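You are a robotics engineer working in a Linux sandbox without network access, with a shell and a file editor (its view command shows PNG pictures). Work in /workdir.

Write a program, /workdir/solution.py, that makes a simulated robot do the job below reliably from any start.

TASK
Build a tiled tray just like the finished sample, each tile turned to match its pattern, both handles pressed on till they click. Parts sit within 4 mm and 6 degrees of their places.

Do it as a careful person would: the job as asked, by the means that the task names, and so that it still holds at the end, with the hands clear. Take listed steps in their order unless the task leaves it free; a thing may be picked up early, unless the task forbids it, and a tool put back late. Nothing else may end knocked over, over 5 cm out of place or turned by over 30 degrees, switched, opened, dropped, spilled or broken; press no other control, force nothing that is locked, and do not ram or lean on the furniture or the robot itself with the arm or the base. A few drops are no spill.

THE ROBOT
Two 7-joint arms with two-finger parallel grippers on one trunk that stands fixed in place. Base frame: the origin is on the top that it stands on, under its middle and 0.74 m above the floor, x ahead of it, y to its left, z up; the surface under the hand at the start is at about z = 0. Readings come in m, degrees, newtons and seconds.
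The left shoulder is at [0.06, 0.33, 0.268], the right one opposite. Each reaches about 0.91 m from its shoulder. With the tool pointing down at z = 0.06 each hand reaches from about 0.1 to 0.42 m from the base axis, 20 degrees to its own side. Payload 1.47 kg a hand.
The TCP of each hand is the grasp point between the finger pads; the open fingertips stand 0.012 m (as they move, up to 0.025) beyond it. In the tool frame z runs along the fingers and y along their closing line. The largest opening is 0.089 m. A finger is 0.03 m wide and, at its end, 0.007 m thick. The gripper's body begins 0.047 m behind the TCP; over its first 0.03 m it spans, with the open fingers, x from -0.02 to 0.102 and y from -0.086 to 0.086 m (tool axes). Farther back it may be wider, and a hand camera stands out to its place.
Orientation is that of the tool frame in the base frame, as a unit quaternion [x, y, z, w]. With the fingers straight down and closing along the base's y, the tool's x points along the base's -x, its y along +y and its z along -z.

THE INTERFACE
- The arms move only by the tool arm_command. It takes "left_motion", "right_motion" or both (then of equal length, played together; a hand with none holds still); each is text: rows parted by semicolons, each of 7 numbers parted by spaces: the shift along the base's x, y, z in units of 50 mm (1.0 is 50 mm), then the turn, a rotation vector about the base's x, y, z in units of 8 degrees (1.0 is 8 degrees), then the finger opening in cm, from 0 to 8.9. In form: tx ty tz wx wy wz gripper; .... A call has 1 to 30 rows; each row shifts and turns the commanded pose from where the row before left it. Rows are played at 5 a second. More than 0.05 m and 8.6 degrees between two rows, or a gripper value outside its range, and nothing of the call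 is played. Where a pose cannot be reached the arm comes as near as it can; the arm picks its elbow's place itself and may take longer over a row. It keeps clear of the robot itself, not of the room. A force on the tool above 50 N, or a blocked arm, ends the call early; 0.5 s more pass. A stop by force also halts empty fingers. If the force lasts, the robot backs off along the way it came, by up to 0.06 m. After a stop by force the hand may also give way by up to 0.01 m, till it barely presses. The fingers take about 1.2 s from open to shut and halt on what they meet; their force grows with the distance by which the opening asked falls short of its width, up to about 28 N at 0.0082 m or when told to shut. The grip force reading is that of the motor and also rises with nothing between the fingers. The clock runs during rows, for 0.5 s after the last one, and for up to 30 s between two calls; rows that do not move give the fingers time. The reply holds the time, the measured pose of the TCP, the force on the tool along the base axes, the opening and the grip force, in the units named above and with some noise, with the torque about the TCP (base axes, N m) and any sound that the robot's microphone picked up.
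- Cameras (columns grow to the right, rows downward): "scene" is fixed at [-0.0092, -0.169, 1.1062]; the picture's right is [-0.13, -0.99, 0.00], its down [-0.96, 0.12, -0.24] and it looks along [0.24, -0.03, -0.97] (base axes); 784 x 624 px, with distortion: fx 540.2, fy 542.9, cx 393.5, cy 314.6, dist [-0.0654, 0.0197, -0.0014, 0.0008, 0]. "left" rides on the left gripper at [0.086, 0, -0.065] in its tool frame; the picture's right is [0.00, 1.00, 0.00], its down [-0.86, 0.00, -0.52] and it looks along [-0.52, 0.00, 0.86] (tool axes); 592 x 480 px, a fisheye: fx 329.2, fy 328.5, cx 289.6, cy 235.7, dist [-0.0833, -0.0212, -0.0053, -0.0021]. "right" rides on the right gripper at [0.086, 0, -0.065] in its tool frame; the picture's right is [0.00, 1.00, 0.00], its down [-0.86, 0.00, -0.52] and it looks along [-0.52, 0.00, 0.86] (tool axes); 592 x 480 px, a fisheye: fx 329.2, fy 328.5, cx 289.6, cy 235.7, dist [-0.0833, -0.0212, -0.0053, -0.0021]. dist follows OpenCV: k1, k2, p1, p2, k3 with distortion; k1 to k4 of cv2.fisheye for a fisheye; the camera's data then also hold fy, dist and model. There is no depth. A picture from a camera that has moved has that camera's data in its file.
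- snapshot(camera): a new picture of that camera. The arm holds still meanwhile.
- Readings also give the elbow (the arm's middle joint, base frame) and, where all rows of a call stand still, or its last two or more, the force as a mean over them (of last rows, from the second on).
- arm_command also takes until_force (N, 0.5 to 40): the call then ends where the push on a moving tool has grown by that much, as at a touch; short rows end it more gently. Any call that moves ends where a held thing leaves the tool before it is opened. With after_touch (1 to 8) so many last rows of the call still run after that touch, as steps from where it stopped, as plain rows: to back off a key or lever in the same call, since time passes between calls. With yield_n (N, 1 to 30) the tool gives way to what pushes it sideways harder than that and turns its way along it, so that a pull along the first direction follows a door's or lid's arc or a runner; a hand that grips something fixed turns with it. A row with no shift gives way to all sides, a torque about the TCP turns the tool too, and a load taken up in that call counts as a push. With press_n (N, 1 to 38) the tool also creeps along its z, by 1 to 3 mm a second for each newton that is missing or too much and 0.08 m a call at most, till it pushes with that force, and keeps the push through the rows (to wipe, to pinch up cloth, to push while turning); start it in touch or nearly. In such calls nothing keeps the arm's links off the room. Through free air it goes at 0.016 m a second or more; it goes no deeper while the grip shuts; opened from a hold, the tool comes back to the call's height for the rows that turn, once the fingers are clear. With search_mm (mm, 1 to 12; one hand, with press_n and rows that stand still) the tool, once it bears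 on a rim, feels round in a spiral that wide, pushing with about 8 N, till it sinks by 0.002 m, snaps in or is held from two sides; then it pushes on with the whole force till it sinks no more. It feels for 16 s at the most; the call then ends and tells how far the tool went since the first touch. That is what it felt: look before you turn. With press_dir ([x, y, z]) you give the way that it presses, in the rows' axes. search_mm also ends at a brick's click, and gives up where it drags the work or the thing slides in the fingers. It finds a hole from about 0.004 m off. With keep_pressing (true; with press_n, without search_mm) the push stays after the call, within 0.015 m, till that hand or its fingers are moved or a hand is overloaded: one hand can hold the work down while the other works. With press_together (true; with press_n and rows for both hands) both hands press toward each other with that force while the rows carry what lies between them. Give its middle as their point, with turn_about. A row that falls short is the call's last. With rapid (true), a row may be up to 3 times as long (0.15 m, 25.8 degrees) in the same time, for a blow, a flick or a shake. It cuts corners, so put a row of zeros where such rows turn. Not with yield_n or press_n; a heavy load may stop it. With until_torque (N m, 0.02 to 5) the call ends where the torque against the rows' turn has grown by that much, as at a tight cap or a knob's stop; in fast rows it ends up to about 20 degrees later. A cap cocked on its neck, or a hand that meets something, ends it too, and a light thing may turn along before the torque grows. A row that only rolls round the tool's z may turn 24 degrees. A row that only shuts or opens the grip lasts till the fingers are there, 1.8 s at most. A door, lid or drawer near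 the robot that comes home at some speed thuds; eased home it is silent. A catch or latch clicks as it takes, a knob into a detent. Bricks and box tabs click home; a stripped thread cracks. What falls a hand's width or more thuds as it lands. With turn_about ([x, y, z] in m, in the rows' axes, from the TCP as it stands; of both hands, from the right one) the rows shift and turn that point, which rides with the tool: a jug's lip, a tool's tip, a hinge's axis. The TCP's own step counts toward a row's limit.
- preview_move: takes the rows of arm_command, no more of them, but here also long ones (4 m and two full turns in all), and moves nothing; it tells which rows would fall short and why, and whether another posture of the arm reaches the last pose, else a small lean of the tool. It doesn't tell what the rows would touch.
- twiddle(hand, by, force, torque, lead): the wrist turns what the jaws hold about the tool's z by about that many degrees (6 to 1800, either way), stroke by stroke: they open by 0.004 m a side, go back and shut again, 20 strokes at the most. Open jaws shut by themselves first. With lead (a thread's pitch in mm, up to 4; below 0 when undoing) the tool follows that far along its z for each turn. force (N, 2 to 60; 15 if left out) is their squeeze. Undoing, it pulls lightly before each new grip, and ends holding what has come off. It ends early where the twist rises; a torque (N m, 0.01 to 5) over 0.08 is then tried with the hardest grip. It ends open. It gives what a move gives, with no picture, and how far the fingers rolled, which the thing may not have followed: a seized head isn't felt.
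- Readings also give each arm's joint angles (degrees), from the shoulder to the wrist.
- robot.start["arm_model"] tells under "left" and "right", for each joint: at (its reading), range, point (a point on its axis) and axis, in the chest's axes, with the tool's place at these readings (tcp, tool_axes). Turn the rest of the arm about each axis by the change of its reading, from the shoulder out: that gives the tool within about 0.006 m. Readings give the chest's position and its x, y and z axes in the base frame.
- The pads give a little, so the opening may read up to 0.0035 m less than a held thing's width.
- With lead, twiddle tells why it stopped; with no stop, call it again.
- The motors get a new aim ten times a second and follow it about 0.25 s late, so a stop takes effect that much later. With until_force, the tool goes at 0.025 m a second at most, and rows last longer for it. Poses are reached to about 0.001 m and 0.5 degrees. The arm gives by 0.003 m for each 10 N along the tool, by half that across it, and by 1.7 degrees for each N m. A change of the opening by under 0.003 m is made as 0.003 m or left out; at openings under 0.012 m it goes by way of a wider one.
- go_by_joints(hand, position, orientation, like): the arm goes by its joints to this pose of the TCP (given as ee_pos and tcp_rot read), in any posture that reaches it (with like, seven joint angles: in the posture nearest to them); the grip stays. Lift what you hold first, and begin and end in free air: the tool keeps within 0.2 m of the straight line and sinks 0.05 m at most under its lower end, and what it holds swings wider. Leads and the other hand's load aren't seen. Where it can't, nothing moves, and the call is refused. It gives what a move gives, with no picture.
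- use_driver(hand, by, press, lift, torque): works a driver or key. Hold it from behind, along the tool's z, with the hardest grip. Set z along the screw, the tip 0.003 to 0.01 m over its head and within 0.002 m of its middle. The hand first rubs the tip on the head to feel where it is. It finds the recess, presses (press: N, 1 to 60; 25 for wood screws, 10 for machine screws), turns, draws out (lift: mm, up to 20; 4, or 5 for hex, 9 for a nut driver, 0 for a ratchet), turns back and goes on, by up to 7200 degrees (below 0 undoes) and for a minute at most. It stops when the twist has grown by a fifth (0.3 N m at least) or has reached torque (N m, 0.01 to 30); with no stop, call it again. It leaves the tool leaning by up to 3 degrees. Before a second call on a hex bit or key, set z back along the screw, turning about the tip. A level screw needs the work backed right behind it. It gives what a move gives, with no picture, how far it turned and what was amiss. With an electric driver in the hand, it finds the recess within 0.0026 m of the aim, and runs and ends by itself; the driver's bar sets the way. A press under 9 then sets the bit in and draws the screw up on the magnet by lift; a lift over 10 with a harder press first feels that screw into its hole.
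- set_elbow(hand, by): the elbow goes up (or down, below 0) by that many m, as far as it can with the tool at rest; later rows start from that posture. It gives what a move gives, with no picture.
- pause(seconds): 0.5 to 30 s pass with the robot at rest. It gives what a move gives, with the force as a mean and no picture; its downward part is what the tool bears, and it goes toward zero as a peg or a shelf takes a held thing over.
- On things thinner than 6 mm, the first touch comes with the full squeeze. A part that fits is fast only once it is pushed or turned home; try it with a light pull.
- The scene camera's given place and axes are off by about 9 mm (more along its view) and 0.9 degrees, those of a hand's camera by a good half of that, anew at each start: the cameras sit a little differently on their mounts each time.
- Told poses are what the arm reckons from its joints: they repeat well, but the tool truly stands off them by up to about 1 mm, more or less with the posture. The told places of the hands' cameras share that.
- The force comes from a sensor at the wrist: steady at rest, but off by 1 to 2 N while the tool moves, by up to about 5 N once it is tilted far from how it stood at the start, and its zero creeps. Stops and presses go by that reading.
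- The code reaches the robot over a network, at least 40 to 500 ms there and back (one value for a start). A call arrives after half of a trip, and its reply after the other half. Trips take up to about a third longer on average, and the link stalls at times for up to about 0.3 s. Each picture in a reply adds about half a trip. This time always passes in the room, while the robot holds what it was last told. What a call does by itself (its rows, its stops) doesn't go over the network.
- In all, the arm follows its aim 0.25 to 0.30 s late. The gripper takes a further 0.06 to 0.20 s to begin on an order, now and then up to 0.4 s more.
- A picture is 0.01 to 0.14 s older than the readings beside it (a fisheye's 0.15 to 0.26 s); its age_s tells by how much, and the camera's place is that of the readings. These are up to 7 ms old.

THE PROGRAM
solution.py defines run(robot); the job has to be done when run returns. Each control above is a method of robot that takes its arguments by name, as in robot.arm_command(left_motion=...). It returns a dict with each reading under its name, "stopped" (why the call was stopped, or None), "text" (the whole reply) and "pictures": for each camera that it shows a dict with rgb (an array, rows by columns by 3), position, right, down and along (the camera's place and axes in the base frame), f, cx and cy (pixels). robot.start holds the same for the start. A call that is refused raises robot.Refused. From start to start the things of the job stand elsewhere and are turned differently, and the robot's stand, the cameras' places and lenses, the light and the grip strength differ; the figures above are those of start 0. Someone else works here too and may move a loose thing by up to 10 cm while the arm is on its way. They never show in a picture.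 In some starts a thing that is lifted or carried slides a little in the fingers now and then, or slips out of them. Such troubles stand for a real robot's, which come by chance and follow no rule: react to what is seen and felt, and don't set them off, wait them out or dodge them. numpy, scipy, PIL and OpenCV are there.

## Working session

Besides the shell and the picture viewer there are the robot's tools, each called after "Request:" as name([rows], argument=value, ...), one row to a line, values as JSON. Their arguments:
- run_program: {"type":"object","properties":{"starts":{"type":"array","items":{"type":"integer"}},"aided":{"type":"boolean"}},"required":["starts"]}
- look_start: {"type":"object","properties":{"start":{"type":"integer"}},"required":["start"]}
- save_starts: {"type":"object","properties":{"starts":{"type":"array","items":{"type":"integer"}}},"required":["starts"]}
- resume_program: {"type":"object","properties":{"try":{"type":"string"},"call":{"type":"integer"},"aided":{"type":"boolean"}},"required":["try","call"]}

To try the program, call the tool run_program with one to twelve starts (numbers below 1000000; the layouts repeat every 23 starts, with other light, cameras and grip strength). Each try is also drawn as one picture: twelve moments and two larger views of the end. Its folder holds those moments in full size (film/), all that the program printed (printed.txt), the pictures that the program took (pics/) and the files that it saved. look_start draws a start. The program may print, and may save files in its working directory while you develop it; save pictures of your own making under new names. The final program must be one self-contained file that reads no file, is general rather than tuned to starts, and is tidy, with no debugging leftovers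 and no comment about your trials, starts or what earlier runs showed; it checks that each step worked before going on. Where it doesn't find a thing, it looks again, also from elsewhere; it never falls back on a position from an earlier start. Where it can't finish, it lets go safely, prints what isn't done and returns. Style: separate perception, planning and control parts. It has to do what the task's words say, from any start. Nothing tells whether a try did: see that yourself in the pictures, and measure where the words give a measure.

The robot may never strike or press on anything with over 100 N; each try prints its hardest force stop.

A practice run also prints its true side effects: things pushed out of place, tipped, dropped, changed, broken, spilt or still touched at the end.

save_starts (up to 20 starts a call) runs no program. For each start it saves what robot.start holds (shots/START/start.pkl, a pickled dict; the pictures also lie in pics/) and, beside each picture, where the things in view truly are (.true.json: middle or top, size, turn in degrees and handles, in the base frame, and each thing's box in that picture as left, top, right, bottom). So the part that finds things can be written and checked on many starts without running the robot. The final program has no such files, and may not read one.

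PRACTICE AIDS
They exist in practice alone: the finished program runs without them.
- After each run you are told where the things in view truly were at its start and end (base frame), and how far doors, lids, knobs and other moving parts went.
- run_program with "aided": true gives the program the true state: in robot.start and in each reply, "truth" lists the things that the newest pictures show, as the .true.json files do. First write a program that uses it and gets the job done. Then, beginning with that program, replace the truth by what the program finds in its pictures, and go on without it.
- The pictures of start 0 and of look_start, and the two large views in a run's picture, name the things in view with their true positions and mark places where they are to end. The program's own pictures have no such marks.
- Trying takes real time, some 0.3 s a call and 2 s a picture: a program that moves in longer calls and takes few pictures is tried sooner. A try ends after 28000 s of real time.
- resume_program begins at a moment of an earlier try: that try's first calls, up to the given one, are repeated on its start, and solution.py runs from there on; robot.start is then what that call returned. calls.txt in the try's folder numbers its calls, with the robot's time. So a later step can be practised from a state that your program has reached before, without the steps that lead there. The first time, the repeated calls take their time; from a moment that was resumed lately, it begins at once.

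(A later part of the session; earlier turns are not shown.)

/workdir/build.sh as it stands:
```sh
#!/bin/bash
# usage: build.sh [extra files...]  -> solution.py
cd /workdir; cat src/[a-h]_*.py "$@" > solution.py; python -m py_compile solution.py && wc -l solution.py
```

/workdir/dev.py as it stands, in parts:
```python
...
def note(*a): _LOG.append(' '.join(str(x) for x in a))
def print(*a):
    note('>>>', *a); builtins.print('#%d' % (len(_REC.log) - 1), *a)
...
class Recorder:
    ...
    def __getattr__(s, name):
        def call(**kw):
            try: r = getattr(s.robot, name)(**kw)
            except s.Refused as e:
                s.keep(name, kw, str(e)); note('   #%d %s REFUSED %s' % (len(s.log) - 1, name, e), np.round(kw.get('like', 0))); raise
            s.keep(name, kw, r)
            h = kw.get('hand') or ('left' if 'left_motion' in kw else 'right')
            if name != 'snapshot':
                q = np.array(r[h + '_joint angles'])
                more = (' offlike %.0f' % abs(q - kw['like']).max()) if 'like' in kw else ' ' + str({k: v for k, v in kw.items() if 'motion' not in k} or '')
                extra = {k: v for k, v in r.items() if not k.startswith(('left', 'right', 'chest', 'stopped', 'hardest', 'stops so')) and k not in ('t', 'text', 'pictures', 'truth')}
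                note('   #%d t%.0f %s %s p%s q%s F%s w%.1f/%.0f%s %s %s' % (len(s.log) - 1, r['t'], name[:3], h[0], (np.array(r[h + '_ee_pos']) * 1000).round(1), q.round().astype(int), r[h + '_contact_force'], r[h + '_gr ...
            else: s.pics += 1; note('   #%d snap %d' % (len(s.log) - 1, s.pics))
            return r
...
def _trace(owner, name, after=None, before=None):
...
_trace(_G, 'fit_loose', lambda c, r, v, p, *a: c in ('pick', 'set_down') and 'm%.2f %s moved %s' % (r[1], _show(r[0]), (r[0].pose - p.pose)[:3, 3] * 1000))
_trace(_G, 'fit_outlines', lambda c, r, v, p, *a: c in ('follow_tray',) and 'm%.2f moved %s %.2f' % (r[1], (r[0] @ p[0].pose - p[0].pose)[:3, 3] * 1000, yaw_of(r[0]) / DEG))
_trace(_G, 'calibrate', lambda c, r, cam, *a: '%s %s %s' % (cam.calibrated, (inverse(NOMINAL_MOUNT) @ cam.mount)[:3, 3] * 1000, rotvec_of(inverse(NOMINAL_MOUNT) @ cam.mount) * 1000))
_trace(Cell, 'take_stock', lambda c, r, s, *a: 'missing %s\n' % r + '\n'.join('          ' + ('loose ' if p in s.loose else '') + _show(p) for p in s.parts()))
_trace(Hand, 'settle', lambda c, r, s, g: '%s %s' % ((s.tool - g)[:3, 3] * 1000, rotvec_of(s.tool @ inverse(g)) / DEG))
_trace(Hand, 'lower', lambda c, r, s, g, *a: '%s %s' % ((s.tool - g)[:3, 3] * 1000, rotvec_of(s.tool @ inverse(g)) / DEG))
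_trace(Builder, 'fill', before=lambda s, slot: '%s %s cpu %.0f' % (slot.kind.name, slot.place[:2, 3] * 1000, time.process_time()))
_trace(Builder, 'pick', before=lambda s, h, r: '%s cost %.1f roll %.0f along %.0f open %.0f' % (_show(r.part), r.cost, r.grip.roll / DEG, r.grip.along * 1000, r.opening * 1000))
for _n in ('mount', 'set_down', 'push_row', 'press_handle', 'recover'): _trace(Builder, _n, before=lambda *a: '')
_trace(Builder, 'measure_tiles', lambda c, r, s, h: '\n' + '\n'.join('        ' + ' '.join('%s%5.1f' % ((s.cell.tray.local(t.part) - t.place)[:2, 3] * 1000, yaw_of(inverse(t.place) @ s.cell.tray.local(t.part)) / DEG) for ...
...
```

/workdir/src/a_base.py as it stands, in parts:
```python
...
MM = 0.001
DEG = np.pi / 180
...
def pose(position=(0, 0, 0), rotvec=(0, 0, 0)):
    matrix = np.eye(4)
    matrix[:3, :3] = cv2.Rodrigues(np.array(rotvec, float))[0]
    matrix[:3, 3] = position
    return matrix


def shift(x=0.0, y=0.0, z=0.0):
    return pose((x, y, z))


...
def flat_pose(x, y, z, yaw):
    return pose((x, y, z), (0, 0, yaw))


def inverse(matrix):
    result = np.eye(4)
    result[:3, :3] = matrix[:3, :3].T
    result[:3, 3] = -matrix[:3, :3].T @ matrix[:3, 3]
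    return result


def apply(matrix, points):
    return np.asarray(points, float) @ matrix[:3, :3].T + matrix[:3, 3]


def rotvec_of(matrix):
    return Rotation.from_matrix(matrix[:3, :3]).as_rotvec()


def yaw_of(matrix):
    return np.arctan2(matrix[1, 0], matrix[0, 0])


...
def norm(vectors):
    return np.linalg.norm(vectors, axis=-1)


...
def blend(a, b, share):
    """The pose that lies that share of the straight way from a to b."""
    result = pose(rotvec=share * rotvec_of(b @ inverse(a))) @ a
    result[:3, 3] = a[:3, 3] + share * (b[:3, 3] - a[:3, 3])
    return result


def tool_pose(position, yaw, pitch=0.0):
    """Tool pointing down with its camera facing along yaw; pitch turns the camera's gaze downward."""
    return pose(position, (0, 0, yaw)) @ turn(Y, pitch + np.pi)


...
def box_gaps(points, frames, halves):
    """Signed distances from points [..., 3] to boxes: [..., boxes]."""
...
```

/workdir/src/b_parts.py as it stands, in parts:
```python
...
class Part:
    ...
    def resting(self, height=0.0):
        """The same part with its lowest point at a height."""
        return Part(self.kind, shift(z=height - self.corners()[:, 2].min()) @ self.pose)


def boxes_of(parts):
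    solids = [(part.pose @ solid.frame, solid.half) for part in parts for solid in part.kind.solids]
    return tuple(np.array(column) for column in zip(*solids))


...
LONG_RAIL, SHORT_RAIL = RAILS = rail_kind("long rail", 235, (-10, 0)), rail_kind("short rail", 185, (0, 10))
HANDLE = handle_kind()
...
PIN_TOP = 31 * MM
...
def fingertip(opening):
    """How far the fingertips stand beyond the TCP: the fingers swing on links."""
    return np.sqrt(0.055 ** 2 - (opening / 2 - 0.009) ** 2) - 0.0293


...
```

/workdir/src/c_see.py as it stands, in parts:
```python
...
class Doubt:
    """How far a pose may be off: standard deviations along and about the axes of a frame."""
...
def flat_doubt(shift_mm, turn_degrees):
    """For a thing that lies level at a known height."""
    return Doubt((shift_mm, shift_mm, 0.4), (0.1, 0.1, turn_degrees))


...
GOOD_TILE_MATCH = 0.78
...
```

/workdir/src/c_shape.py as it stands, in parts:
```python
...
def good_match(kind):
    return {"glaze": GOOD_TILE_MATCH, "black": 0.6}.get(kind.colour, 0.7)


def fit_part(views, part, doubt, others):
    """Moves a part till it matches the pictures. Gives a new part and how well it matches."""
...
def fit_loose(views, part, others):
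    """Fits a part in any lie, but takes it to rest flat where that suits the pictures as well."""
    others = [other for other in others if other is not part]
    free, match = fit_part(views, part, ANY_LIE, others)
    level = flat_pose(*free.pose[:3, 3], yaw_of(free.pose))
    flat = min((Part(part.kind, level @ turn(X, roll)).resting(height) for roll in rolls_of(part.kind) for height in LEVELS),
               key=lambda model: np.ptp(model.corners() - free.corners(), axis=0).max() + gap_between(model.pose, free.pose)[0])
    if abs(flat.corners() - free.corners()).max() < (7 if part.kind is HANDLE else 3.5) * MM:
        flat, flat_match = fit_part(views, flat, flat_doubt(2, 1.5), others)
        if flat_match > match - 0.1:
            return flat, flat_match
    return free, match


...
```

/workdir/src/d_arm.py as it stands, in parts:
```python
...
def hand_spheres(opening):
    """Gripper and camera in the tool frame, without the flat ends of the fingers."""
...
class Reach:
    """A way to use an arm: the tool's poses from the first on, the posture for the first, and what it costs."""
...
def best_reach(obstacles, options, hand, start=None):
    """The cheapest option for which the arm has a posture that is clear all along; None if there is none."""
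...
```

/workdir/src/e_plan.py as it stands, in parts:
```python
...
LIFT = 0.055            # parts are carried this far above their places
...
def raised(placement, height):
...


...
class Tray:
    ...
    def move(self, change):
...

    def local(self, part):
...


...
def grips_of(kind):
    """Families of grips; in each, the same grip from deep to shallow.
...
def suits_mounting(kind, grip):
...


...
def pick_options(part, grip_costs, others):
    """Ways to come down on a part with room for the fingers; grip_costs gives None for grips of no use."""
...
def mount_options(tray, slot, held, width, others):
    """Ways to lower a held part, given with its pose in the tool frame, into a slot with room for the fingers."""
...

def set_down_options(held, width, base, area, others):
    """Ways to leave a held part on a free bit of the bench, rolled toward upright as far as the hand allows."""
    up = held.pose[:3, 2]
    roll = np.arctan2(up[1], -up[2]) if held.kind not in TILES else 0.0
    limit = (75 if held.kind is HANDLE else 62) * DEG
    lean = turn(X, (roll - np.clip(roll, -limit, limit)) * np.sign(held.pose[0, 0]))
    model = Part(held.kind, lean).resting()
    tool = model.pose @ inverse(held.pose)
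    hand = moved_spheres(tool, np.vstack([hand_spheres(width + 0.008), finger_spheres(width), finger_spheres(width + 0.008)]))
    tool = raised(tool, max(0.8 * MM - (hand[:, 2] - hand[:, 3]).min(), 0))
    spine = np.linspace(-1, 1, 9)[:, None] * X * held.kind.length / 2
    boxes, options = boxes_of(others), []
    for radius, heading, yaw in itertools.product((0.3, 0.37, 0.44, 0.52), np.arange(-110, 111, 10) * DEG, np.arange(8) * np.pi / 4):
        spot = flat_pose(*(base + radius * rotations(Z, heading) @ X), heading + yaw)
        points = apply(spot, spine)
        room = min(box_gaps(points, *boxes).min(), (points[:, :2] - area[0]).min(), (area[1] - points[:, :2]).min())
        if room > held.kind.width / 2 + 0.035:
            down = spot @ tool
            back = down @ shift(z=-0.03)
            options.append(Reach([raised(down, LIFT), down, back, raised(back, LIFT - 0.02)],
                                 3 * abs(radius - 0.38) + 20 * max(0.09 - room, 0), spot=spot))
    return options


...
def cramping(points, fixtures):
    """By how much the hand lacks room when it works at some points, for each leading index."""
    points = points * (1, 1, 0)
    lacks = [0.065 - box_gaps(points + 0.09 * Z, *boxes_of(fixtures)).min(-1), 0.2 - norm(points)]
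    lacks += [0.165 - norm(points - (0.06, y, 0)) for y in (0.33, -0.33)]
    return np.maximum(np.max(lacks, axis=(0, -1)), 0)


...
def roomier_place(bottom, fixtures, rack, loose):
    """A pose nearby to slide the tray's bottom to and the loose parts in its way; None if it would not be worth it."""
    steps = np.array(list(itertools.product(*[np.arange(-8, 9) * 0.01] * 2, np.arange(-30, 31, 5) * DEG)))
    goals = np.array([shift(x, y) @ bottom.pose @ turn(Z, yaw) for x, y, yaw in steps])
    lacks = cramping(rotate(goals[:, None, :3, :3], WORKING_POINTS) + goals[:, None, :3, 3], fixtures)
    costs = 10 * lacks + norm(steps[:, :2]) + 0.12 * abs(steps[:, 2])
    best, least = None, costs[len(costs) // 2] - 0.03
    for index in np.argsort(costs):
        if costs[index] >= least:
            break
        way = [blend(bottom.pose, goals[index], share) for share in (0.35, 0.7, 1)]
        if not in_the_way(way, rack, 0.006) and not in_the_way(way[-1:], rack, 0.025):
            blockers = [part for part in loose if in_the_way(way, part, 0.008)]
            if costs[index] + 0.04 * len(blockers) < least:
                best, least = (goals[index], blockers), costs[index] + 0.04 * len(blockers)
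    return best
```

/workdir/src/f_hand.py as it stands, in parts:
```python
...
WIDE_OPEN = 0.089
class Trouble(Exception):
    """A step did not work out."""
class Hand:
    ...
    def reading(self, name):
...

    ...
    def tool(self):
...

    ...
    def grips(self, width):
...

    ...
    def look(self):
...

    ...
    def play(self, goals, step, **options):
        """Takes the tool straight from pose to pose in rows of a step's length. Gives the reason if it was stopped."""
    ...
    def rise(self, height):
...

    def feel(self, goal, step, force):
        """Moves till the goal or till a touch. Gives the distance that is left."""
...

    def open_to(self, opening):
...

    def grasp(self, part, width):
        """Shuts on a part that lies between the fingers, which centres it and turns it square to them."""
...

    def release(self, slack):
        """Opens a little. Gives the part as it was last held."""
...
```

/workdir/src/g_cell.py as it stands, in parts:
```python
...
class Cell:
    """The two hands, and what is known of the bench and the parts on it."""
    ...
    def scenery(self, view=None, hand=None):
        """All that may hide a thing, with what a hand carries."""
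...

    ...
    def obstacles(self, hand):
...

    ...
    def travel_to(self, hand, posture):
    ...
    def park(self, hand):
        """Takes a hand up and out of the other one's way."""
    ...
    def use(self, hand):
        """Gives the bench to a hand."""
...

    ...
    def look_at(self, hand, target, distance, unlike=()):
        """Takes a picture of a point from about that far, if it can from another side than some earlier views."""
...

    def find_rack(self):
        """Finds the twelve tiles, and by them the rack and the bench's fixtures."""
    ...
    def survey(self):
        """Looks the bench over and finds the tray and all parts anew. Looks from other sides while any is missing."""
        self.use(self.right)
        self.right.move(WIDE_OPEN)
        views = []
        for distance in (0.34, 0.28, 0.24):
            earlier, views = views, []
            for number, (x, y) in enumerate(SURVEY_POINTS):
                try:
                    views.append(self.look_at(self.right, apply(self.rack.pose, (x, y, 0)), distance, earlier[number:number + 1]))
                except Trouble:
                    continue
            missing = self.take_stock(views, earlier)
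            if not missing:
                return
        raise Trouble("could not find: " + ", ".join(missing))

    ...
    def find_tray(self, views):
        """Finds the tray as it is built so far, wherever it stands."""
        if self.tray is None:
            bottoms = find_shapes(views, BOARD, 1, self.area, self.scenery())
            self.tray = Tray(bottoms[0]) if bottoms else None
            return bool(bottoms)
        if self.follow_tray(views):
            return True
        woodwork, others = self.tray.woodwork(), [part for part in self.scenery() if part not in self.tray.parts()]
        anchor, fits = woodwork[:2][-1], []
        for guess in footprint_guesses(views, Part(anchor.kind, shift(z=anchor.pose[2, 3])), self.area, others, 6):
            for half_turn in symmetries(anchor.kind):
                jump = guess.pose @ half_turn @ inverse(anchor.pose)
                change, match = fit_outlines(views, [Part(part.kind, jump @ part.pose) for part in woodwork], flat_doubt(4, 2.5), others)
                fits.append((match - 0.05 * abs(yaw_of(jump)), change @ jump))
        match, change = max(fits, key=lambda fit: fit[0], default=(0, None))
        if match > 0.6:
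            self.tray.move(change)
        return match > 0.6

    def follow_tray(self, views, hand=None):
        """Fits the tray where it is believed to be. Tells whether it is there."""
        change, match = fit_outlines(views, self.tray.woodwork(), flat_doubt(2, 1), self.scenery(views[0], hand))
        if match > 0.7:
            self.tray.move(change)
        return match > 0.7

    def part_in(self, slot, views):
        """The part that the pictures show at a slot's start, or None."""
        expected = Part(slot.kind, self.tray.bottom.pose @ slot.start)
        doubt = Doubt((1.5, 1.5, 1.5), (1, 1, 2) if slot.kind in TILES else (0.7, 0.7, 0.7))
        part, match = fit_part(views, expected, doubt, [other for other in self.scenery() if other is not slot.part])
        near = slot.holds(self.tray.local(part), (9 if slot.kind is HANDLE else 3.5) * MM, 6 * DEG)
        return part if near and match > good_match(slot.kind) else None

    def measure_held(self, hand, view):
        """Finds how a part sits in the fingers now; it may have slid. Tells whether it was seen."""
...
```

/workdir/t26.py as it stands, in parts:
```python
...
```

```bash
cd /workdir && python - <<'E'
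p='/workdir/src/e_plan.py'; s=open(p).read()
s=s.replace("lacks = [0.065 - box_gaps(points + 0.09 * Z, *boxes_of(fixtures)).min(-1), 0.2 - norm(points)]","lacks = [0.06 - box_gaps(points + 0.09 * Z, *boxes_of(fixtures)).min(-1), 0.18 - norm(points)]")
s=s.replace("lacks += [0.165 - norm(","lacks += [0.155 - norm(")
s=s.replace("np.array(list(itertools.product(*[np.arange(-8, 9) * 0.01] * 2, np.arange(-30, 31, 5) * DEG)))","np.array(list(itertools.product(np.arange(-9, 10) * 0.01, np.arange(-8, 9) * 0.015, np.arange(-8, 9) * 9 * DEG)))")
s=s.replace("least = None, costs[len(costs) // 2] - 0.03","least = None, costs[len(costs) // 2] - 0.06").replace("for share in (0.35, 0.7, 1)]","for share in (0.25, 0.5, 0.75, 1)]")
s=s.replace("costs = 10 * lacks +","costs = 12 * lacks +")
open(p,'w').write(s)

p='/workdir/src/c_shape.py'; s=open(p).read()
s=s.replace("< (7 if part.kind is HANDLE else 3.5) * MM:","< (5 if part.kind in TILES else 10) * MM:")
open(p,'w').write(s)

p='/workdir/src/g_cell.py'; s=open(p).read()
s=s.replace("self.right.move(WIDE_OPEN)","self.right.open_to(WIDE_OPEN)")
s=s.replace('''        doubt = Doubt((1.5, 1.5, 1.5), (1, 1, 2) if slot.kind in TILES else (0.7, 0.7, 0.7))
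''','''        doubt = Doubt((1.5, 1.5, 1.5), (1, 1, 2)) if slot.kind in TILES else Doubt((.5, .5, 2 if slot.kind is HANDLE else .3), (.2, .2, .2))
''')
open(p,'w').write(s)
E
cat > src/h_build.py <<'E'
# ======================================================================================
# Control: the steps of the job
# ======================================================================================

FINGER_THICKNESS = 7 * MM
ROW_END = 100.3 * MM    # where the outer edge of a row is pushed to
PROBES = np.array([(0, 0), (0, 0), (0, 0), (0, 1), (0, -1), (1, 0), (-1, 0), (1, 1), (-1, -1), (1, -1), (-1, 1)] * 2) * 0.7 * MM
MAX_SETBACKS = 4


class Builder:
    def __init__(self, cell):
        self.cell = cell
        self.chance = np.random.default_rng(0)
        self.setbacks = 0
        self.clicked = []

    def hands_for(self, kind):
        """The hands to try, the one nearer to the rack first for tiles."""
        cell = self.cell
        return [cell.left, cell.right] if kind in TILES and cell.rack.pose[1, 3] > 0.15 else [cell.right, cell.left]

    def plan(self, hand, options, opening):
        """The best of some ways; after setbacks, chance has a say so that the same one is not tried again and again."""
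        for option in options:
            option.cost += self.chance.uniform(0, 0.5 * min(self.setbacks, 5))
        return self.cell.plan(hand, options, opening) if options else None

    # ---- taking and leaving

    def plan_pick(self, hand, parts, grip_costs):
        options = [option for part in parts for option in pick_options(part, grip_costs, self.cell.parts())]
        return self.plan(hand, options, max((option.opening for option in options), default=0))

    def come_down(self, hand, goal):
        hand.move(raised(goal, 0.022))
        if hand.feel(goal, 4 * MM, 4) > 2 * MM:
            raise Trouble("the fingers met something on their way down")

    def pick(self, hand, reach):
        cell, part = self.cell, reach.part
        hand.open_to(reach.opening)
        cell.travel_to(hand, reach.posture)
        views = [hand.look()]
        seen, match = fit_loose(views, part, cell.scenery())
        if match < good_match(part.kind):
            seen, match = fit_loose([cell.look_at(hand, part.pose[:3, 3], 0.2, views)], part, cell.scenery())
            if match < good_match(part.kind):
                raise Trouble(f"a {part.kind.name} is no longer where it was")
            cell.travel_to(hand, reach.posture)
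        part.pose = seen.pose
        self.come_down(hand, part.pose @ reach.grip.pose)
        cell.loose.remove(part)
        hand.grasp(part, reach.grip.width)
        hand.rise(LIFT)

    def set_down(self, hand):
        """Leaves the held part on a free bit of the bench, upright if it can."""
        cell = self.cell
        cell.measure_held(hand, hand.look())
        options = set_down_options(hand.held, hand.held_width, hand.arm.base, cell.area, cell.scenery(), cell.tray.bottom)
        for option in options:
            option.cost += 3 * norm(option.spot[:2, 3] - hand.tool[:2, 3])
        reach = self.plan(hand, sorted(options, key=lambda option: option.cost)[:250], hand.held_width + 0.008)
        if reach is None:
            raise Trouble(f"no free place for a {hand.held.kind.name}")
        _, down, back, away = reach.poses
        cell.travel_to(hand, reach.posture)
        hand.move(raised(down, 0.015))
        hand.feel(down, 2 * MM, 3)
        part = hand.release(0.008)
        hand.move(back, step=0.01)
        hand.move(away)
        cell.loose.append(part)
        views = [cell.look_at(hand, part.pose[:3, 3], 0.22)]
        views.append(cell.look_at(hand, part.pose[:3, 3], 0.22, views))
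        upright = Part(part.kind, flat_pose(*part.pose[:3, 3], yaw_of(part.pose))).resting()
        seen, match = fit_loose(views, upright, [other for other in cell.scenery() if other is not part])
        if match < good_match(part.kind) + 0.1:
            raise Trouble(f"a {part.kind.name} did not stay as it was set down")
        part.pose = seen.pose

    def shift_aside(self, parts):
        """Moves one of some parts to where it is easy to take."""
        for hand in self.hands_for(parts[0].kind):
            self.cell.use(hand)
            reach = self.plan_pick(hand, parts, lambda grip: 0.0)
            if reach:
                self.pick(hand, reach)
                return self.set_down(hand)
        raise Trouble(f"no hand can take a {parts[0].kind.name}")

    def slide_tray(self, goal):
        """Takes hold of a rail that sits on its pins and slides the tray over the bench."""
        cell, hand, tray = self.cell, self.cell.right, self.cell.tray
        cell.use(hand)
        options = [option for slot in tray.long_rails if slot.part
                   for option in pick_options(slot.part, lambda grip: 40 * abs(grip.along) - grip.cost, cell.parts())]
        for option in options:
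            option.in_tray = inverse(tray.bottom.pose) @ option.poses[1]
            option.poses += [goal @ option.in_tray, raised(goal @ option.in_tray, LIFT)]
        reach = self.plan(hand, options, 0.028)
        if reach is None:
            raise Trouble("the tray cannot be slid to a roomier place")
        hand.open_to(reach.opening)
        cell.travel_to(hand, reach.posture)
        cell.follow_tray(hand)
        self.come_down(hand, tray.bottom.pose @ reach.in_tray)
        hand.open_to(0.006)
        if not hand.grips(reach.grip.width):
            raise Trouble("the tray's rail is not between the fingers")
        start = hand.aim
        way = [blend(tray.bottom.pose, goal, share) @ inverse(tray.bottom.pose) @ start for share in (0.25, 0.5, 0.75, 1)]
        hand.play(way, 5 * MM, until_force=14)
        tray.move(hand.aim @ inverse(start))
        hand.open_to(0.022)
        hand.rise(LIFT)
        cell.follow_tray(hand)

    # ---- filling a slot

    def fill(self, slot):
        """Fetches a part and mounts it; or, if none can be mounted as it lies, shifts one to a better place."""
        cell, costs = self.cell, {}
        parts = [part for part in cell.loose if part.kind is slot.kind]
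        hand = self.hands_for(slot.kind)[0]
        cell.use(hand)

        def mounting_cost(grip):
            key = grip.pose.round(4).tobytes()
            if key not in costs and suits_mounting(slot.kind, grip):
                options = mount_options(cell.tray, slot, Part(slot.kind, inverse(grip.pose)), grip.width, cell.parts())
                reach = options and best_reach(cell.obstacles(hand), options, hand_spheres(grip.width + 0.006))
                costs[key] = reach.cost if reach else None
            return costs.get(key)

        reach = self.plan_pick(hand, parts, mounting_cost)
        if reach:
            self.pick(hand, reach)
            self.mount(hand, slot)
        elif any(mounting_cost(grip) is not None for family in grips_of(slot.kind) for grip in family):
            self.shift_aside(parts)
        else:
            raise Trouble(f"the place of a {slot.kind.name} cannot be reached")

    def mount(self, hand, slot):
        cell = self.cell
        reach = self.plan(hand, mount_options(cell.tray, slot, hand.held, hand.held_width, cell.parts()), hand.held_width + 0.006)
        if reach is None:
            raise Trouble(f"the {slot.kind.name} cannot be brought to its place")
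        cell.travel_to(hand, reach.posture)
        (self.lay_tile if slot.kind in TILES else self.slip_on_pins)(hand, reach.place)
        hand.release(0.006)
        slot.part = Part(slot.kind, cell.tray.bottom.pose @ slot.start)
        hand.rise(LIFT)
        if slot.kind in TILES:
            views = [hand.look()]
            slot.part = (cell.part_in(slot, views)
                         or cell.part_in(slot, [cell.look_at(hand, slot.part.pose[:3, 3], 0.2, views)]))
            if slot.part is None:
                raise Trouble(f"the {slot.kind.name} does not sit in its place")

    def aim_for(self, hand, place):
        """The tool's pose that puts the held part at a place in the tray, from one picture that shows both."""
        view = hand.look()
        if not self.cell.measure_held(hand, view):
            raise Trouble(f"cannot see how the {hand.held.kind.name} sits in the hand")
        self.cell.follow_tray(hand, view)
        return self.cell.tray.bottom.pose @ place @ inverse(hand.held.pose)

    def lay_tile(self, hand, place):
        """Lowers a tile, a little way from the rail, and slides it up to the rail."""
        inward = shift(y=-3 * MM * np.sign(np.round(place[1, 3], 2)))
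        for _ in range(3):
            goal = raised(self.aim_for(hand, inward @ place), 0.3 * MM)
            hand.move(raised(goal, 0.024))
            if hand.feel(goal, 3 * MM, 3) < 2.5 * MM:
                break
            hand.move(raised(goal, LIFT))
        else:
            raise Trouble(f"the {hand.held.kind.name} does not go down into its place")
        if inward[1, 3]:
            bottom = self.cell.tray.bottom.pose
            hand.play([bottom @ inverse(inward) @ inverse(bottom) @ goal], 2 * MM)

    def slip_on_pins(self, hand, place):
        """Lowers a rail or a handle over two pins, trying a little aside if it meets their tops."""
        kind, bottom = hand.held.kind, self.cell.tray.bottom
        entry = PIN_TOP - {LONG_RAIL: 0, SHORT_RAIL: 10 * MM, HANDLE: 20 * MM}[kind]
        hand.move(raised(self.aim_for(hand, place), entry + 5 * MM))
        for probe in PROBES:
            goal = self.aim_for(hand, shift(*probe) @ place)
            hand.move(raised(goal, entry + 3 * MM))
            if hand.feel(raised(goal, entry - 3.5 * MM), MM, 2.5) < 2 * MM:
                hand.feel(goal, 3 * MM, 4)
                view = hand.look()
                self.cell.measure_held(hand, view)
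                heights = (apply(view.tool @ hand.held.pose, kind.corners) - apply(bottom.pose @ place, kind.corners))[:, 2]
                if heights.max() < (entry - 2 * MM if kind is HANDLE else 4 * MM):
                    return
            hand.move(raised(goal, entry + 5 * MM))
        raise Trouble(f"the {kind.name} does not go onto its pins")

    # ---- closing the rows

    def measure_tiles(self, hand):
        """Looks down on the tray and fits each tile in it."""
        cell, views, unseen = self.cell, [], self.cell.tray.tiles
        hand.open_to(WIDE_OPEN)
        while unseen and len(views) < 4:
            views.append(cell.look_at(hand, cell.tray.bottom.pose[:3, 3], 0.21, views))
            cell.follow_tray(hand, views[-1])
            fits = {slot: fit_part(views[-1:], slot.part, flat_doubt(4, 3), cell.scenery()) for slot in unseen}
            for slot, (tile, match) in fits.items():
                if match > GOOD_TILE_MATCH:
                    slot.part.pose = tile.pose
            unseen = [slot for slot, (_, match) in fits.items() if match <= GOOD_TILE_MATCH]
        if unseen:
            raise Trouble("a tile in the tray is not where it was")

    def open_row_ends(self):
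        """The outer tiles that still reach into the room of a short rail."""
        tray = self.cell.tray
        return [(row, side) for side in (0, -1) for row in tray.rows
                if abs(apply(tray.local(row[side].part), row[side].kind.corners)[:, 0]).max() > ROW_END + 0.9 * MM]

    def push_row(self, hand, row, side):
        """Pushes the end of a row inward with the back of the shut fingers."""
        cell, tray = self.cell, self.cell.tray
        tile, outward = row[side].part, np.sign(row[side].place[0, 3])
        edge = abs(apply(tray.local(tile), tile.kind.corners)[:, 0]).max()

        def poses(yaw):
            start, end = (tray.bottom.pose @ tool_pose((outward * (x + FINGER_THICKNESS), row[side].place[1, 3], 2 * MM + fingertip(0)), yaw)
                          for x in (edge + 5 * MM, ROW_END))
            return [raised(start, LIFT), start, end, raised(blend(end, start, 0.3), LIFT)]

        hand.open_to(0)
        reach = self.plan(hand, [Reach(poses(yaw), yaw=yaw) for yaw in (np.pi / 2, -np.pi / 2)], 0)
        if reach is None:
            raise Trouble("the end of a row cannot be reached")
        cell.travel_to(hand, reach.posture)
        cell.follow_tray(hand)
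        _, start, end, _ = poses(reach.yaw)
        self.come_down(hand, start)
        hand.feel(end, 3 * MM, 5)
        pushed = abs(apply(inverse(tray.bottom.pose), hand.tool[:3, 3])[0]) - FINGER_THICKNESS
        clear = blend(hand.aim, start, 0.3)
        hand.move(clear, raised(clear, LIFT))
        front = pushed - 0.025
        for slot in row[::1 if side == 0 else -1]:
            ahead = min(front - outward * tray.local(slot.part)[0, 3], 0)
            slot.part.pose = tray.bottom.pose @ shift(outward * ahead) @ tray.local(slot.part)
            front = outward * tray.local(slot.part)[0, 3] - 0.05

    def close_rows(self):
        hand = self.cell.right
        self.cell.use(hand)
        for _ in range(4):
            self.measure_tiles(hand)
            ends = self.open_row_ends()
            if not ends:
                return
            for row, side in ends:
                self.push_row(hand, row, side)
        raise Trouble("the rows of tiles do not close up")

    # ---- pressing a handle on

    def press_handle(self, slot):
        cell, hand = self.cell, self.cell.right
        cell.use(hand)
        hand.open_to(0)
        for along in (0.042, -0.042):
            def poses(yaw):
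                home = cell.tray.bottom.pose @ slot.place @ tool_pose((along, 0, 5 * MM + fingertip(0)), yaw)
                return [raised(home, 0.04), home]

            reach = self.plan(hand, [Reach(poses(yaw), yaw=yaw) for yaw in (np.pi / 2, -np.pi / 2)], 0)
            if reach is None:
                raise Trouble("a handle cannot be reached for pressing")
            cell.travel_to(hand, reach.posture)
            cell.follow_tray(hand)
            above, home = poses(reach.yaw)
            hand.move(raised(home, 0.014))
            for force in (5, 10, 10, 10):
                hand.feel(raised(home, -0.013), MM, force)
                note("press", force, (hand.tool[2, 3] - home[2, 3]) / MM, hand.reading("contact_force"))
            hand.move(above)
        self.clicked.append(slot)

    # ---- the whole job

    def advance(self):
        """Does the next thing that the tray needs. Tells whether there was one."""
        cell, tray = self.cell, self.cell.tray
        empty = [slot for slot in tray.slots if slot.part is None]
        unpressed = [slot for slot in tray.handles if slot.part and slot not in self.clicked]
        if not empty and not unpressed:
            return False
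        rails = sorted((slot for slot in tray.long_rails if slot.part is None), key=lambda slot: cramping(
            apply(tray.bottom.pose @ slot.place, np.outer((-0.03, 0.03), X)), cell.fixtures))
        roomier = len(rails) < 2 and roomier_place(tray.bottom, cell.fixtures, cell.rack, cell.loose)
        if roomier:
            goal, blockers = roomier
            self.shift_aside(blockers) if blockers else self.slide_tray(goal)
        elif rails:
            self.fill(rails[0])
        elif empty and empty[0] in tray.tiles:
            self.fill(empty[0])
        elif not any(slot.part for slot in tray.short_rails) and self.open_row_ends():
            self.close_rows()
        elif unpressed:
            self.press_handle(unpressed[0])
        else:
            self.fill(empty[0])
        return True

    def recover(self):
        """Frees the hands and finds out how things stand."""
        for hand in self.cell.hands:
            if hand.tool[2, 3] < 0.09:
                if not hand.held:
                    hand.open_to(min(hand.width + 0.004, WIDE_OPEN))
                hand.rise(0.1 - hand.tool[2, 3])
            if hand.held:
                self.set_down(hand)
        self.cell.survey()

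    def build(self):
        self.cell.find_rack()
        self.cell.survey()
        troubled = False
        while self.setbacks < MAX_SETBACKS:
            try:
                if troubled:
                    self.recover()
                    troubled = False
                if not self.advance():
                    return
            except Trouble as trouble:
                print("Trying again:", trouble)
                self.setbacks, troubled = self.setbacks + 1, True


def run(robot):
    cell = Cell(robot)
    Builder(cell).build()
    for hand in cell.hands:
        cell.park(hand)
E
python - <<'E'
p='/workdir/src/g_cell.py'; s=open(p).read()
s=s.replace("        if self.follow_tray(views):\n            return True","        if self.fit_tray(views):\n            return True")
s=s.replace('''    def follow_tray(self, views, hand=None):
        """Fits the tray where it is believed to be. Tells whether it is there."""''','''    def follow_tray(self, hand, view=None):
        """Brings the tray's pose up to date from where the hand is."""
        if not self.fit_tray([view or hand.look()], hand):
            raise Trouble("the tray is no longer where it was")

    def fit_tray(self, views, hand=None):
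        """Fits the tray where it is believed to be. Tells whether it is there."""''')
open(p,'w').write(s)
p='/workdir/src/e_plan.py'; s=open(p).read()
s=s.replace("def set_down_options(held, width, base, area, others):","def set_down_options(held, width, base, area, others, bottom):")
s=s.replace("3 * abs(radius - 0.38) + 20 * max(0.09 - room, 0), spot=spot))","3 * abs(radius - 0.38) + 20 * max(0.09 - room, 0)\n                                 + 20 * max(0.12 - box_gaps(points, *boxes_of([bottom])).min(), 0), spot=spot))")
open(p,'w').write(s)
p='/workdir/dev.py'; s=open(p).read()
s=s.replace("c in ('follow_tray',)","c in ('fit_tray',)")
s=s.replace('''_trace(Hand, 'settle', lambda c, r, s, g: '%s %s' % ((s.tool - g)[:3, 3] * 1000, rotvec_of(s.tool @ inverse(g)) / DEG))\n''','')
s=s.replace("_trace(Hand, 'lower'","_trace(Hand, 'feel'").replace("'press_handle', 'recover')","'press_handle', 'recover', 'slide_tray', 'shift_aside')")
s=s.replace("(r['stopped'] or '')[:150]","(r['stopped'] or '')[:150].replace('the force on the tool changed by as much as was asked; the commanded pose now lies on the row', 'TOUCH|').split('|')[0]")
open(p,'w').write(s)
E
(python t26.py $(seq 0 11) > o1.txt &  python t26.py $(seq 12 22) > o2.txt; wait); cat o1.txt o2.txt; ./build.sh dev.py
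```

```text
 0 lack 1 -> 1 44 222221222222 P++++++ 44 99  0.3s
 1 lack 24 -> 0 44 222222222222 P++++++ 44 99 [-40.   0.] 9 blockers 0 0.2s
 2 lack 21 -> 0 44 222222222222 P++++++ 44 99 [-30.  30.] -9 blockers 0 0.2s
 3 lack 14 -> 0 44 222222222222 P++++++ 44 99 [20.  0.] 0 blockers 0 0.3s
 4 lack 25 -> 0 44 222222222222 P++++++ 44 99 [0. 0.] -27 blockers 0 0.3s
 5 lack 32 -> 4 44 222222222222 P++++++ 44 99 [-20.  15.] 9 blockers 0 0.2s
 6 lack 39 -> 0 44 222222222222 P++++++ 44 99 [40. 15.] 0 blockers 0 0.2s
 7 lack 54 -> 0 44 222222222222 P++++++ 44 99 [40.  0.] -18 blockers 0 0.3s
 8 lack 0 -> 0 44 222222222222 P++++++ 44 99  0.3s
 9 lack 0 -> 0 44 222222222222 P++++++ 44 99  0.3s
10 lack 35 -> 0 44 222222222222 P++++++ 44 99 [-50.   0.] 0 blockers 0 0.2s
11 lack 37 -> 0 44 222222222222 P++++++ 44 99 [-50. -15.] 9 blockers 0 0.3s
12 lack 26 -> 0 44 222222222222 P++++++ 44 99 [0. 0.] 18 blockers 0 0.3s
13 lack 54 -> 0 44 222222222222 P++++++ 44 99 [10. 15.] -18 blockers 0 0.3s
14 lack 25 -> 5 44 222222222222 P++++++ 44 99 [ 10. -15.] 18 blockers 0 0.3s
15 lack 58 -> 0 44 222222222222 P++++++ 44 99 [ 40. -30.] 9 blockers 0 0.2s
16 lack 21 -> 0 44 222222222222 P++++++ 44 99 [-10.   0.] 9 blockers 0 0.2s
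17 lack 33 -> 5 44 222222222222 P++++++ 44 99 [ 20. -15.] 18 blockers 0 0.3s
18 lack 76 -> 13 44 222222222222 P++-+++ 44 99 [ 60. -30.] -0 blockers 0 0.4s
19 lack 0 -> 0 44 222222222222 P++++++ 44 99  0.2s
20 lack 44 -> 0 44 222222222222 P++++++ 44 99 [-70.   0.] -0 blockers 1 0.3s
21 lack 57 -> 1 44 222222222222 P++++++ 44 99 [70.  0.] 0 blockers 0 0.2s
22 lack 0 -> 0 44 222222222222 P++++++ 44 99  0.2s
2017 solution.py
```

Request:
run_program(starts=[20,9,22,14])

```text
start 20: the program ran to its end; ended at 432 s after 277 calls; force stops 0; side effects: none; picture: runs/008_start20/film.png
truly, at the start (base frame, m): tray bottom middle [0.416, -0.407, 0.02], turned -84.0 degrees; corner tile middle [0.285, -0.152, 0.013], turned -87.0 degrees; border tile middle [0.202, -0.154, 0.013], turned -9.0 degrees; border tile middle [0.455, -0.152, 0.013], turned -180.0 degrees; corner tile middle [0.455, -0.065, 0.013], turned -2.0 degrees; border tile middle [0.37, -0.065, 0.013], turned -94.0 degrees; flower tile middle [0.285, -0.239, 0.013], turned 0.0 degrees; flower tile middle [0.37, -0.152, 0.013], turned 3.0 degrees; border tile middle [0.2, -0.065, 0.013], turned -92.0 degrees; corner tile middle [0.285, -0.065, 0.013], turned 1.0 degrees; border tile middle [0.206, -0.239, 0.013], turned 88.0 degrees; border tile middle [0.455, -0.239, 0.013], turned -177.0 degrees; corner tile middle [0.37, -0.239, 0.013], turned 3.0 degrees; long rail middle [0.404, -0.628, 0.01], turned -177.0 degrees; short rail middle [0.11, -0.482, 0.01], turned 115.0 degrees; long rail middle [0.234, -0.51, 0.01], turned -103.0 degrees
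truly, at the end (base frame, m): tray bottom middle [0.347, -0.421, 0.02], turned -85.0 degrees; corner tile middle [0.407, -0.512, 0.013], turned -175.0 degrees; border tile middle [0.202, -0.154, 0.013], turned -9.0 degrees; border tile middle [0.295, -0.393, 0.013], turned 95.0 degrees; corner tile middle [0.287, -0.33, 0.013], turned 5.0 degrees; border tile middle [0.37, -0.065, 0.013], turned -94.0 degrees; flower tile middle [0.285, -0.239, 0.013], turned 0.0 degrees; flower tile middle [0.37, -0.152, 0.013], turned 3.0 degrees; border tile middle [0.403, -0.429, 0.023], turned -82.0 degrees; corner tile middle [0.285, -0.065, 0.013], turned 1.0 degrees; border tile middle [0.206, -0.239, 0.013], turned 88.0 degrees; border tile middle [0.298, -0.457, 0.013], turned 95.0 degrees; corner tile middle [0.304, -0.521, 0.013], turned 95.0 degrees; long rail middle [0.262, -0.429, 0.018], turned 95.0 degrees; short rail middle [0.11, -0.482, 0.01], turned 115.0 degrees; long rail middle [0.431, -0.413, 0.018], turned 95.0 degrees
#70 Trying again: the tray is no longer where it was
#90 Trying again: the tray is no longer where it was
#126 Trying again: the tray is no longer where it was
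#275 Trying again: a border tile is not in the right hand
#277 cpu 68 pics 82

start 9: the program ran to its end; ended at 309 s after 181 calls; force stops 0; side effects: tt side0 is still touched; picture: runs/008_start9/film.png
truly, at the start (base frame, m): tray bottom middle [0.32, -0.028, 0.02], turned -108.0 degrees; corner tile middle [0.285, 0.248, 0.013], turned -87.0 degrees; border tile middle [0.2, 0.243, 0.013], turned -8.0 degrees; border tile middle [0.461, 0.247, 0.013], turned -172.0 degrees; corner tile middle [0.455, 0.328, 0.013], turned -1.0 degrees; border tile middle [0.37, 0.335, 0.013], turned -91.0 degrees; flower tile middle [0.285, 0.162, 0.013], turned 2.0 degrees; flower tile middle [0.37, 0.248, 0.013], turned 3.0 degrees; border tile middle [0.198, 0.337, 0.013], turned -94.0 degrees; corner tile middle [0.287, 0.337, 0.013], turned 0.0 degrees; border tile middle [0.205, 0.16, 0.013], turned 88.0 degrees; border tile middle [0.452, 0.163, 0.013], turned -178.0 degrees; corner tile middle [0.37, 0.161, 0.013], turned 3.0 degrees; long rail middle [0.327, -0.211, 0.01], turned -3.0 degrees; short rail middle [0.51, -0.324, 0.01], turned -171.0 degrees; long rail middle [0.363, -0.266, 0.01], turned 177.0 degrees
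truly, at the end (base frame, m): tray bottom middle [0.32, -0.028, 0.02], turned -108.0 degrees; corner tile middle [0.285, 0.248, 0.013], turned -87.0 degrees; border tile middle [0.2, 0.243, 0.013], turned -8.0 degrees; border tile middle [0.461, 0.247, 0.013], turned -172.0 degrees; corner tile middle [0.455, 0.328, 0.013], turned -1.0 degrees; border tile middle [0.37, 0.335, 0.013], turned -91.0 degrees; flower tile middle [0.285, 0.162, 0.013], turned 2.0 degrees; flower tile middle [0.37, 0.248, 0.013], turned 3.0 degrees; border tile middle [0.198, 0.337, 0.013], turned -94.0 degrees; corner tile middle [0.287, 0.337, 0.013], turned 0.0 degrees; border tile middle [0.205, 0.16, 0.013], turned 88.0 degrees; border tile middle [0.452, 0.163, 0.013], turned -178.0 degrees; corner tile middle [0.37, 0.161, 0.013], turned 3.0 degrees; long rail middle [0.27, -0.507, 0.278], turned -40.0 degrees; short rail middle [0.51, -0.324, 0.01], turned -171.0 degrees; long rail middle [0.24, -0.002, 0.018], turned -108.0 degrees
#40 Trying again: cannot see how the long rail sits in the hand
#81 Trying again: cannot see how the long rail sits in the hand
#121 Trying again: cannot see how the long rail sits in the hand
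#178 Trying again: the tray is no longer where it was
#181 cpu 50 pics 63

start 22: the program ran to its end; ended at 420 s after 210 calls; force stops 0; side effects: tt side0 is still touched; picture: runs/008_start22/film.png
truly, at the start (base frame, m): tray bottom middle [0.31, -0.342, 0.02], turned -92.0 degrees; corner tile middle [0.285, -0.052, 0.013], turned -87.0 degrees; border tile middle [0.195, -0.051, 0.013], turned -1.0 degrees; border tile middle [0.458, -0.052, 0.013], turned -174.0 degrees; corner tile middle [0.455, 0.035, 0.013], turned -2.0 degrees; border tile middle [0.366, 0.036, 0.013], turned -88.0 degrees; flower tile middle [0.285, -0.139, 0.013], turned 0.0 degrees; flower tile middle [0.37, -0.052, 0.013], turned 3.0 degrees; border tile middle [0.197, 0.034, 0.013], turned -99.0 degrees; corner tile middle [0.285, 0.035, 0.013], turned 1.0 degrees; border tile middle [0.207, -0.141, 0.013], turned 91.0 degrees; border tile middle [0.461, -0.138, 0.013], turned -171.0 degrees; corner tile middle [0.37, -0.139, 0.013], turned 3.0 degrees; long rail middle [0.397, -0.52, 0.01], turned 174.0 degrees; short rail middle [0.293, -0.585, 0.01], turned 2.0 degrees; long rail middle [0.125, -0.509, 0.01], turned -69.0 degrees
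truly, at the end (base frame, m): tray bottom middle [0.31, -0.342, 0.02], turned -92.0 degrees; corner tile middle [0.285, -0.052, 0.013], turned -87.0 degrees; border tile middle [0.195, -0.051, 0.013], turned -1.0 degrees; border tile middle [0.458, -0.052, 0.013], turned -174.0 degrees; corner tile middle [0.455, 0.035, 0.013], turned -2.0 degrees; border tile middle [0.366, 0.036, 0.013], turned -88.0 degrees; flower tile middle [0.285, -0.139, 0.013], turned 0.0 degrees; flower tile middle [0.37, -0.052, 0.013], turned 3.0 degrees; border tile middle [0.197, 0.034, 0.013], turned -99.0 degrees; corner tile middle [0.285, 0.035, 0.013], turned 1.0 degrees; border tile middle [0.207, -0.141, 0.013], turned 91.0 degrees; border tile middle [0.461, -0.138, 0.013], turned -171.0 degrees; corner tile middle [0.37, -0.139, 0.013], turned 3.0 degrees; long rail middle [0.109, -0.631, 0.279], turned 20.0 degrees; short rail middle [0.293, -0.585, 0.01], turned 2.0 degrees; long rail middle [0.125, -0.509, 0.01], turned -69.0 degrees
#57 Trying again: no clear way for the right arm
#110 Trying again: no clear way for the right arm
#156 Trying again: no clear way for the right arm
#208 Trying again: no clear way for the right arm
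#210 cpu 73 pics 52

start 14: the program ran to its end; ended at 454 s after 300 calls; force stops 0; side effects: tt tile11 is still touched; picture: runs/008_start14/film.png
truly, at the start (base frame, m): tray bottom middle [0.321, -0.205, 0.02], turned -7.0 degrees; corner tile middle [0.285, 0.048, 0.013], turned -87.0 degrees; border tile middle [0.2, 0.048, 0.013], turned -4.0 degrees; border tile middle [0.457, 0.05, 0.013], turned 177.0 degrees; corner tile middle [0.455, 0.135, 0.013], turned -2.0 degrees; border tile middle [0.37, 0.135, 0.013], turned -91.0 degrees; flower tile middle [0.285, -0.039, 0.013], turned 0.0 degrees; flower tile middle [0.37, 0.048, 0.013], turned 3.0 degrees; border tile middle [0.2, 0.135, 0.013], turned -92.0 degrees; corner tile middle [0.285, 0.135, 0.013], turned 1.0 degrees; border tile middle [0.2, -0.039, 0.013], turned 93.0 degrees; border tile middle [0.448, -0.035, 0.013], turned -179.0 degrees; corner tile middle [0.37, -0.043, 0.013], turned 7.0 degrees; long rail middle [0.294, -0.348, 0.01], turned 6.0 degrees; short rail middle [0.17, -0.51, 0.01], turned -152.0 degrees; long rail middle [0.271, -0.412, 0.01], turned 7.0 degrees
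truly, at the end (base frame, m): tray bottom middle [0.329, -0.204, 0.02], turned 11.0 degrees; corner tile middle [0.285, 0.048, 0.013], turned -87.0 degrees; border tile middle [0.2, 0.048, 0.013], turned -4.0 degrees; border tile middle [0.457, 0.05, 0.013], turned 177.0 degrees; corner tile middle [0.455, 0.135, 0.013], turned -2.0 degrees; border tile middle [0.37, 0.135, 0.013], turned -91.0 degrees; flower tile middle [0.285, -0.039, 0.013], turned 0.0 degrees; flower tile middle [0.37, 0.048, 0.013], turned 3.0 degrees; border tile middle [0.2, 0.135, 0.013], turned -92.0 degrees; corner tile middle [0.285, 0.135, 0.013], turned 1.0 degrees; border tile middle [0.2, -0.039, 0.013], turned 93.0 degrees; border tile middle [0.448, -0.035, 0.013], turned -179.0 degrees; corner tile middle [0.164, -0.611, 0.279], turned 109.0 degrees; long rail middle [0.345, -0.287, 0.018], turned 12.0 degrees; short rail middle [0.17, -0.51, 0.01], turned -152.0 degrees; long rail middle [0.312, -0.122, 0.018], turned 12.0 degrees
#168 Trying again: cannot see how the corner tile sits in the hand
#222 Trying again: cannot see how the corner tile sits in the hand
#260 Trying again: the tray is no longer where it was
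#298 Trying again: cannot see how the corner tile sits in the hand
#300 cpu 120 pics 95
```

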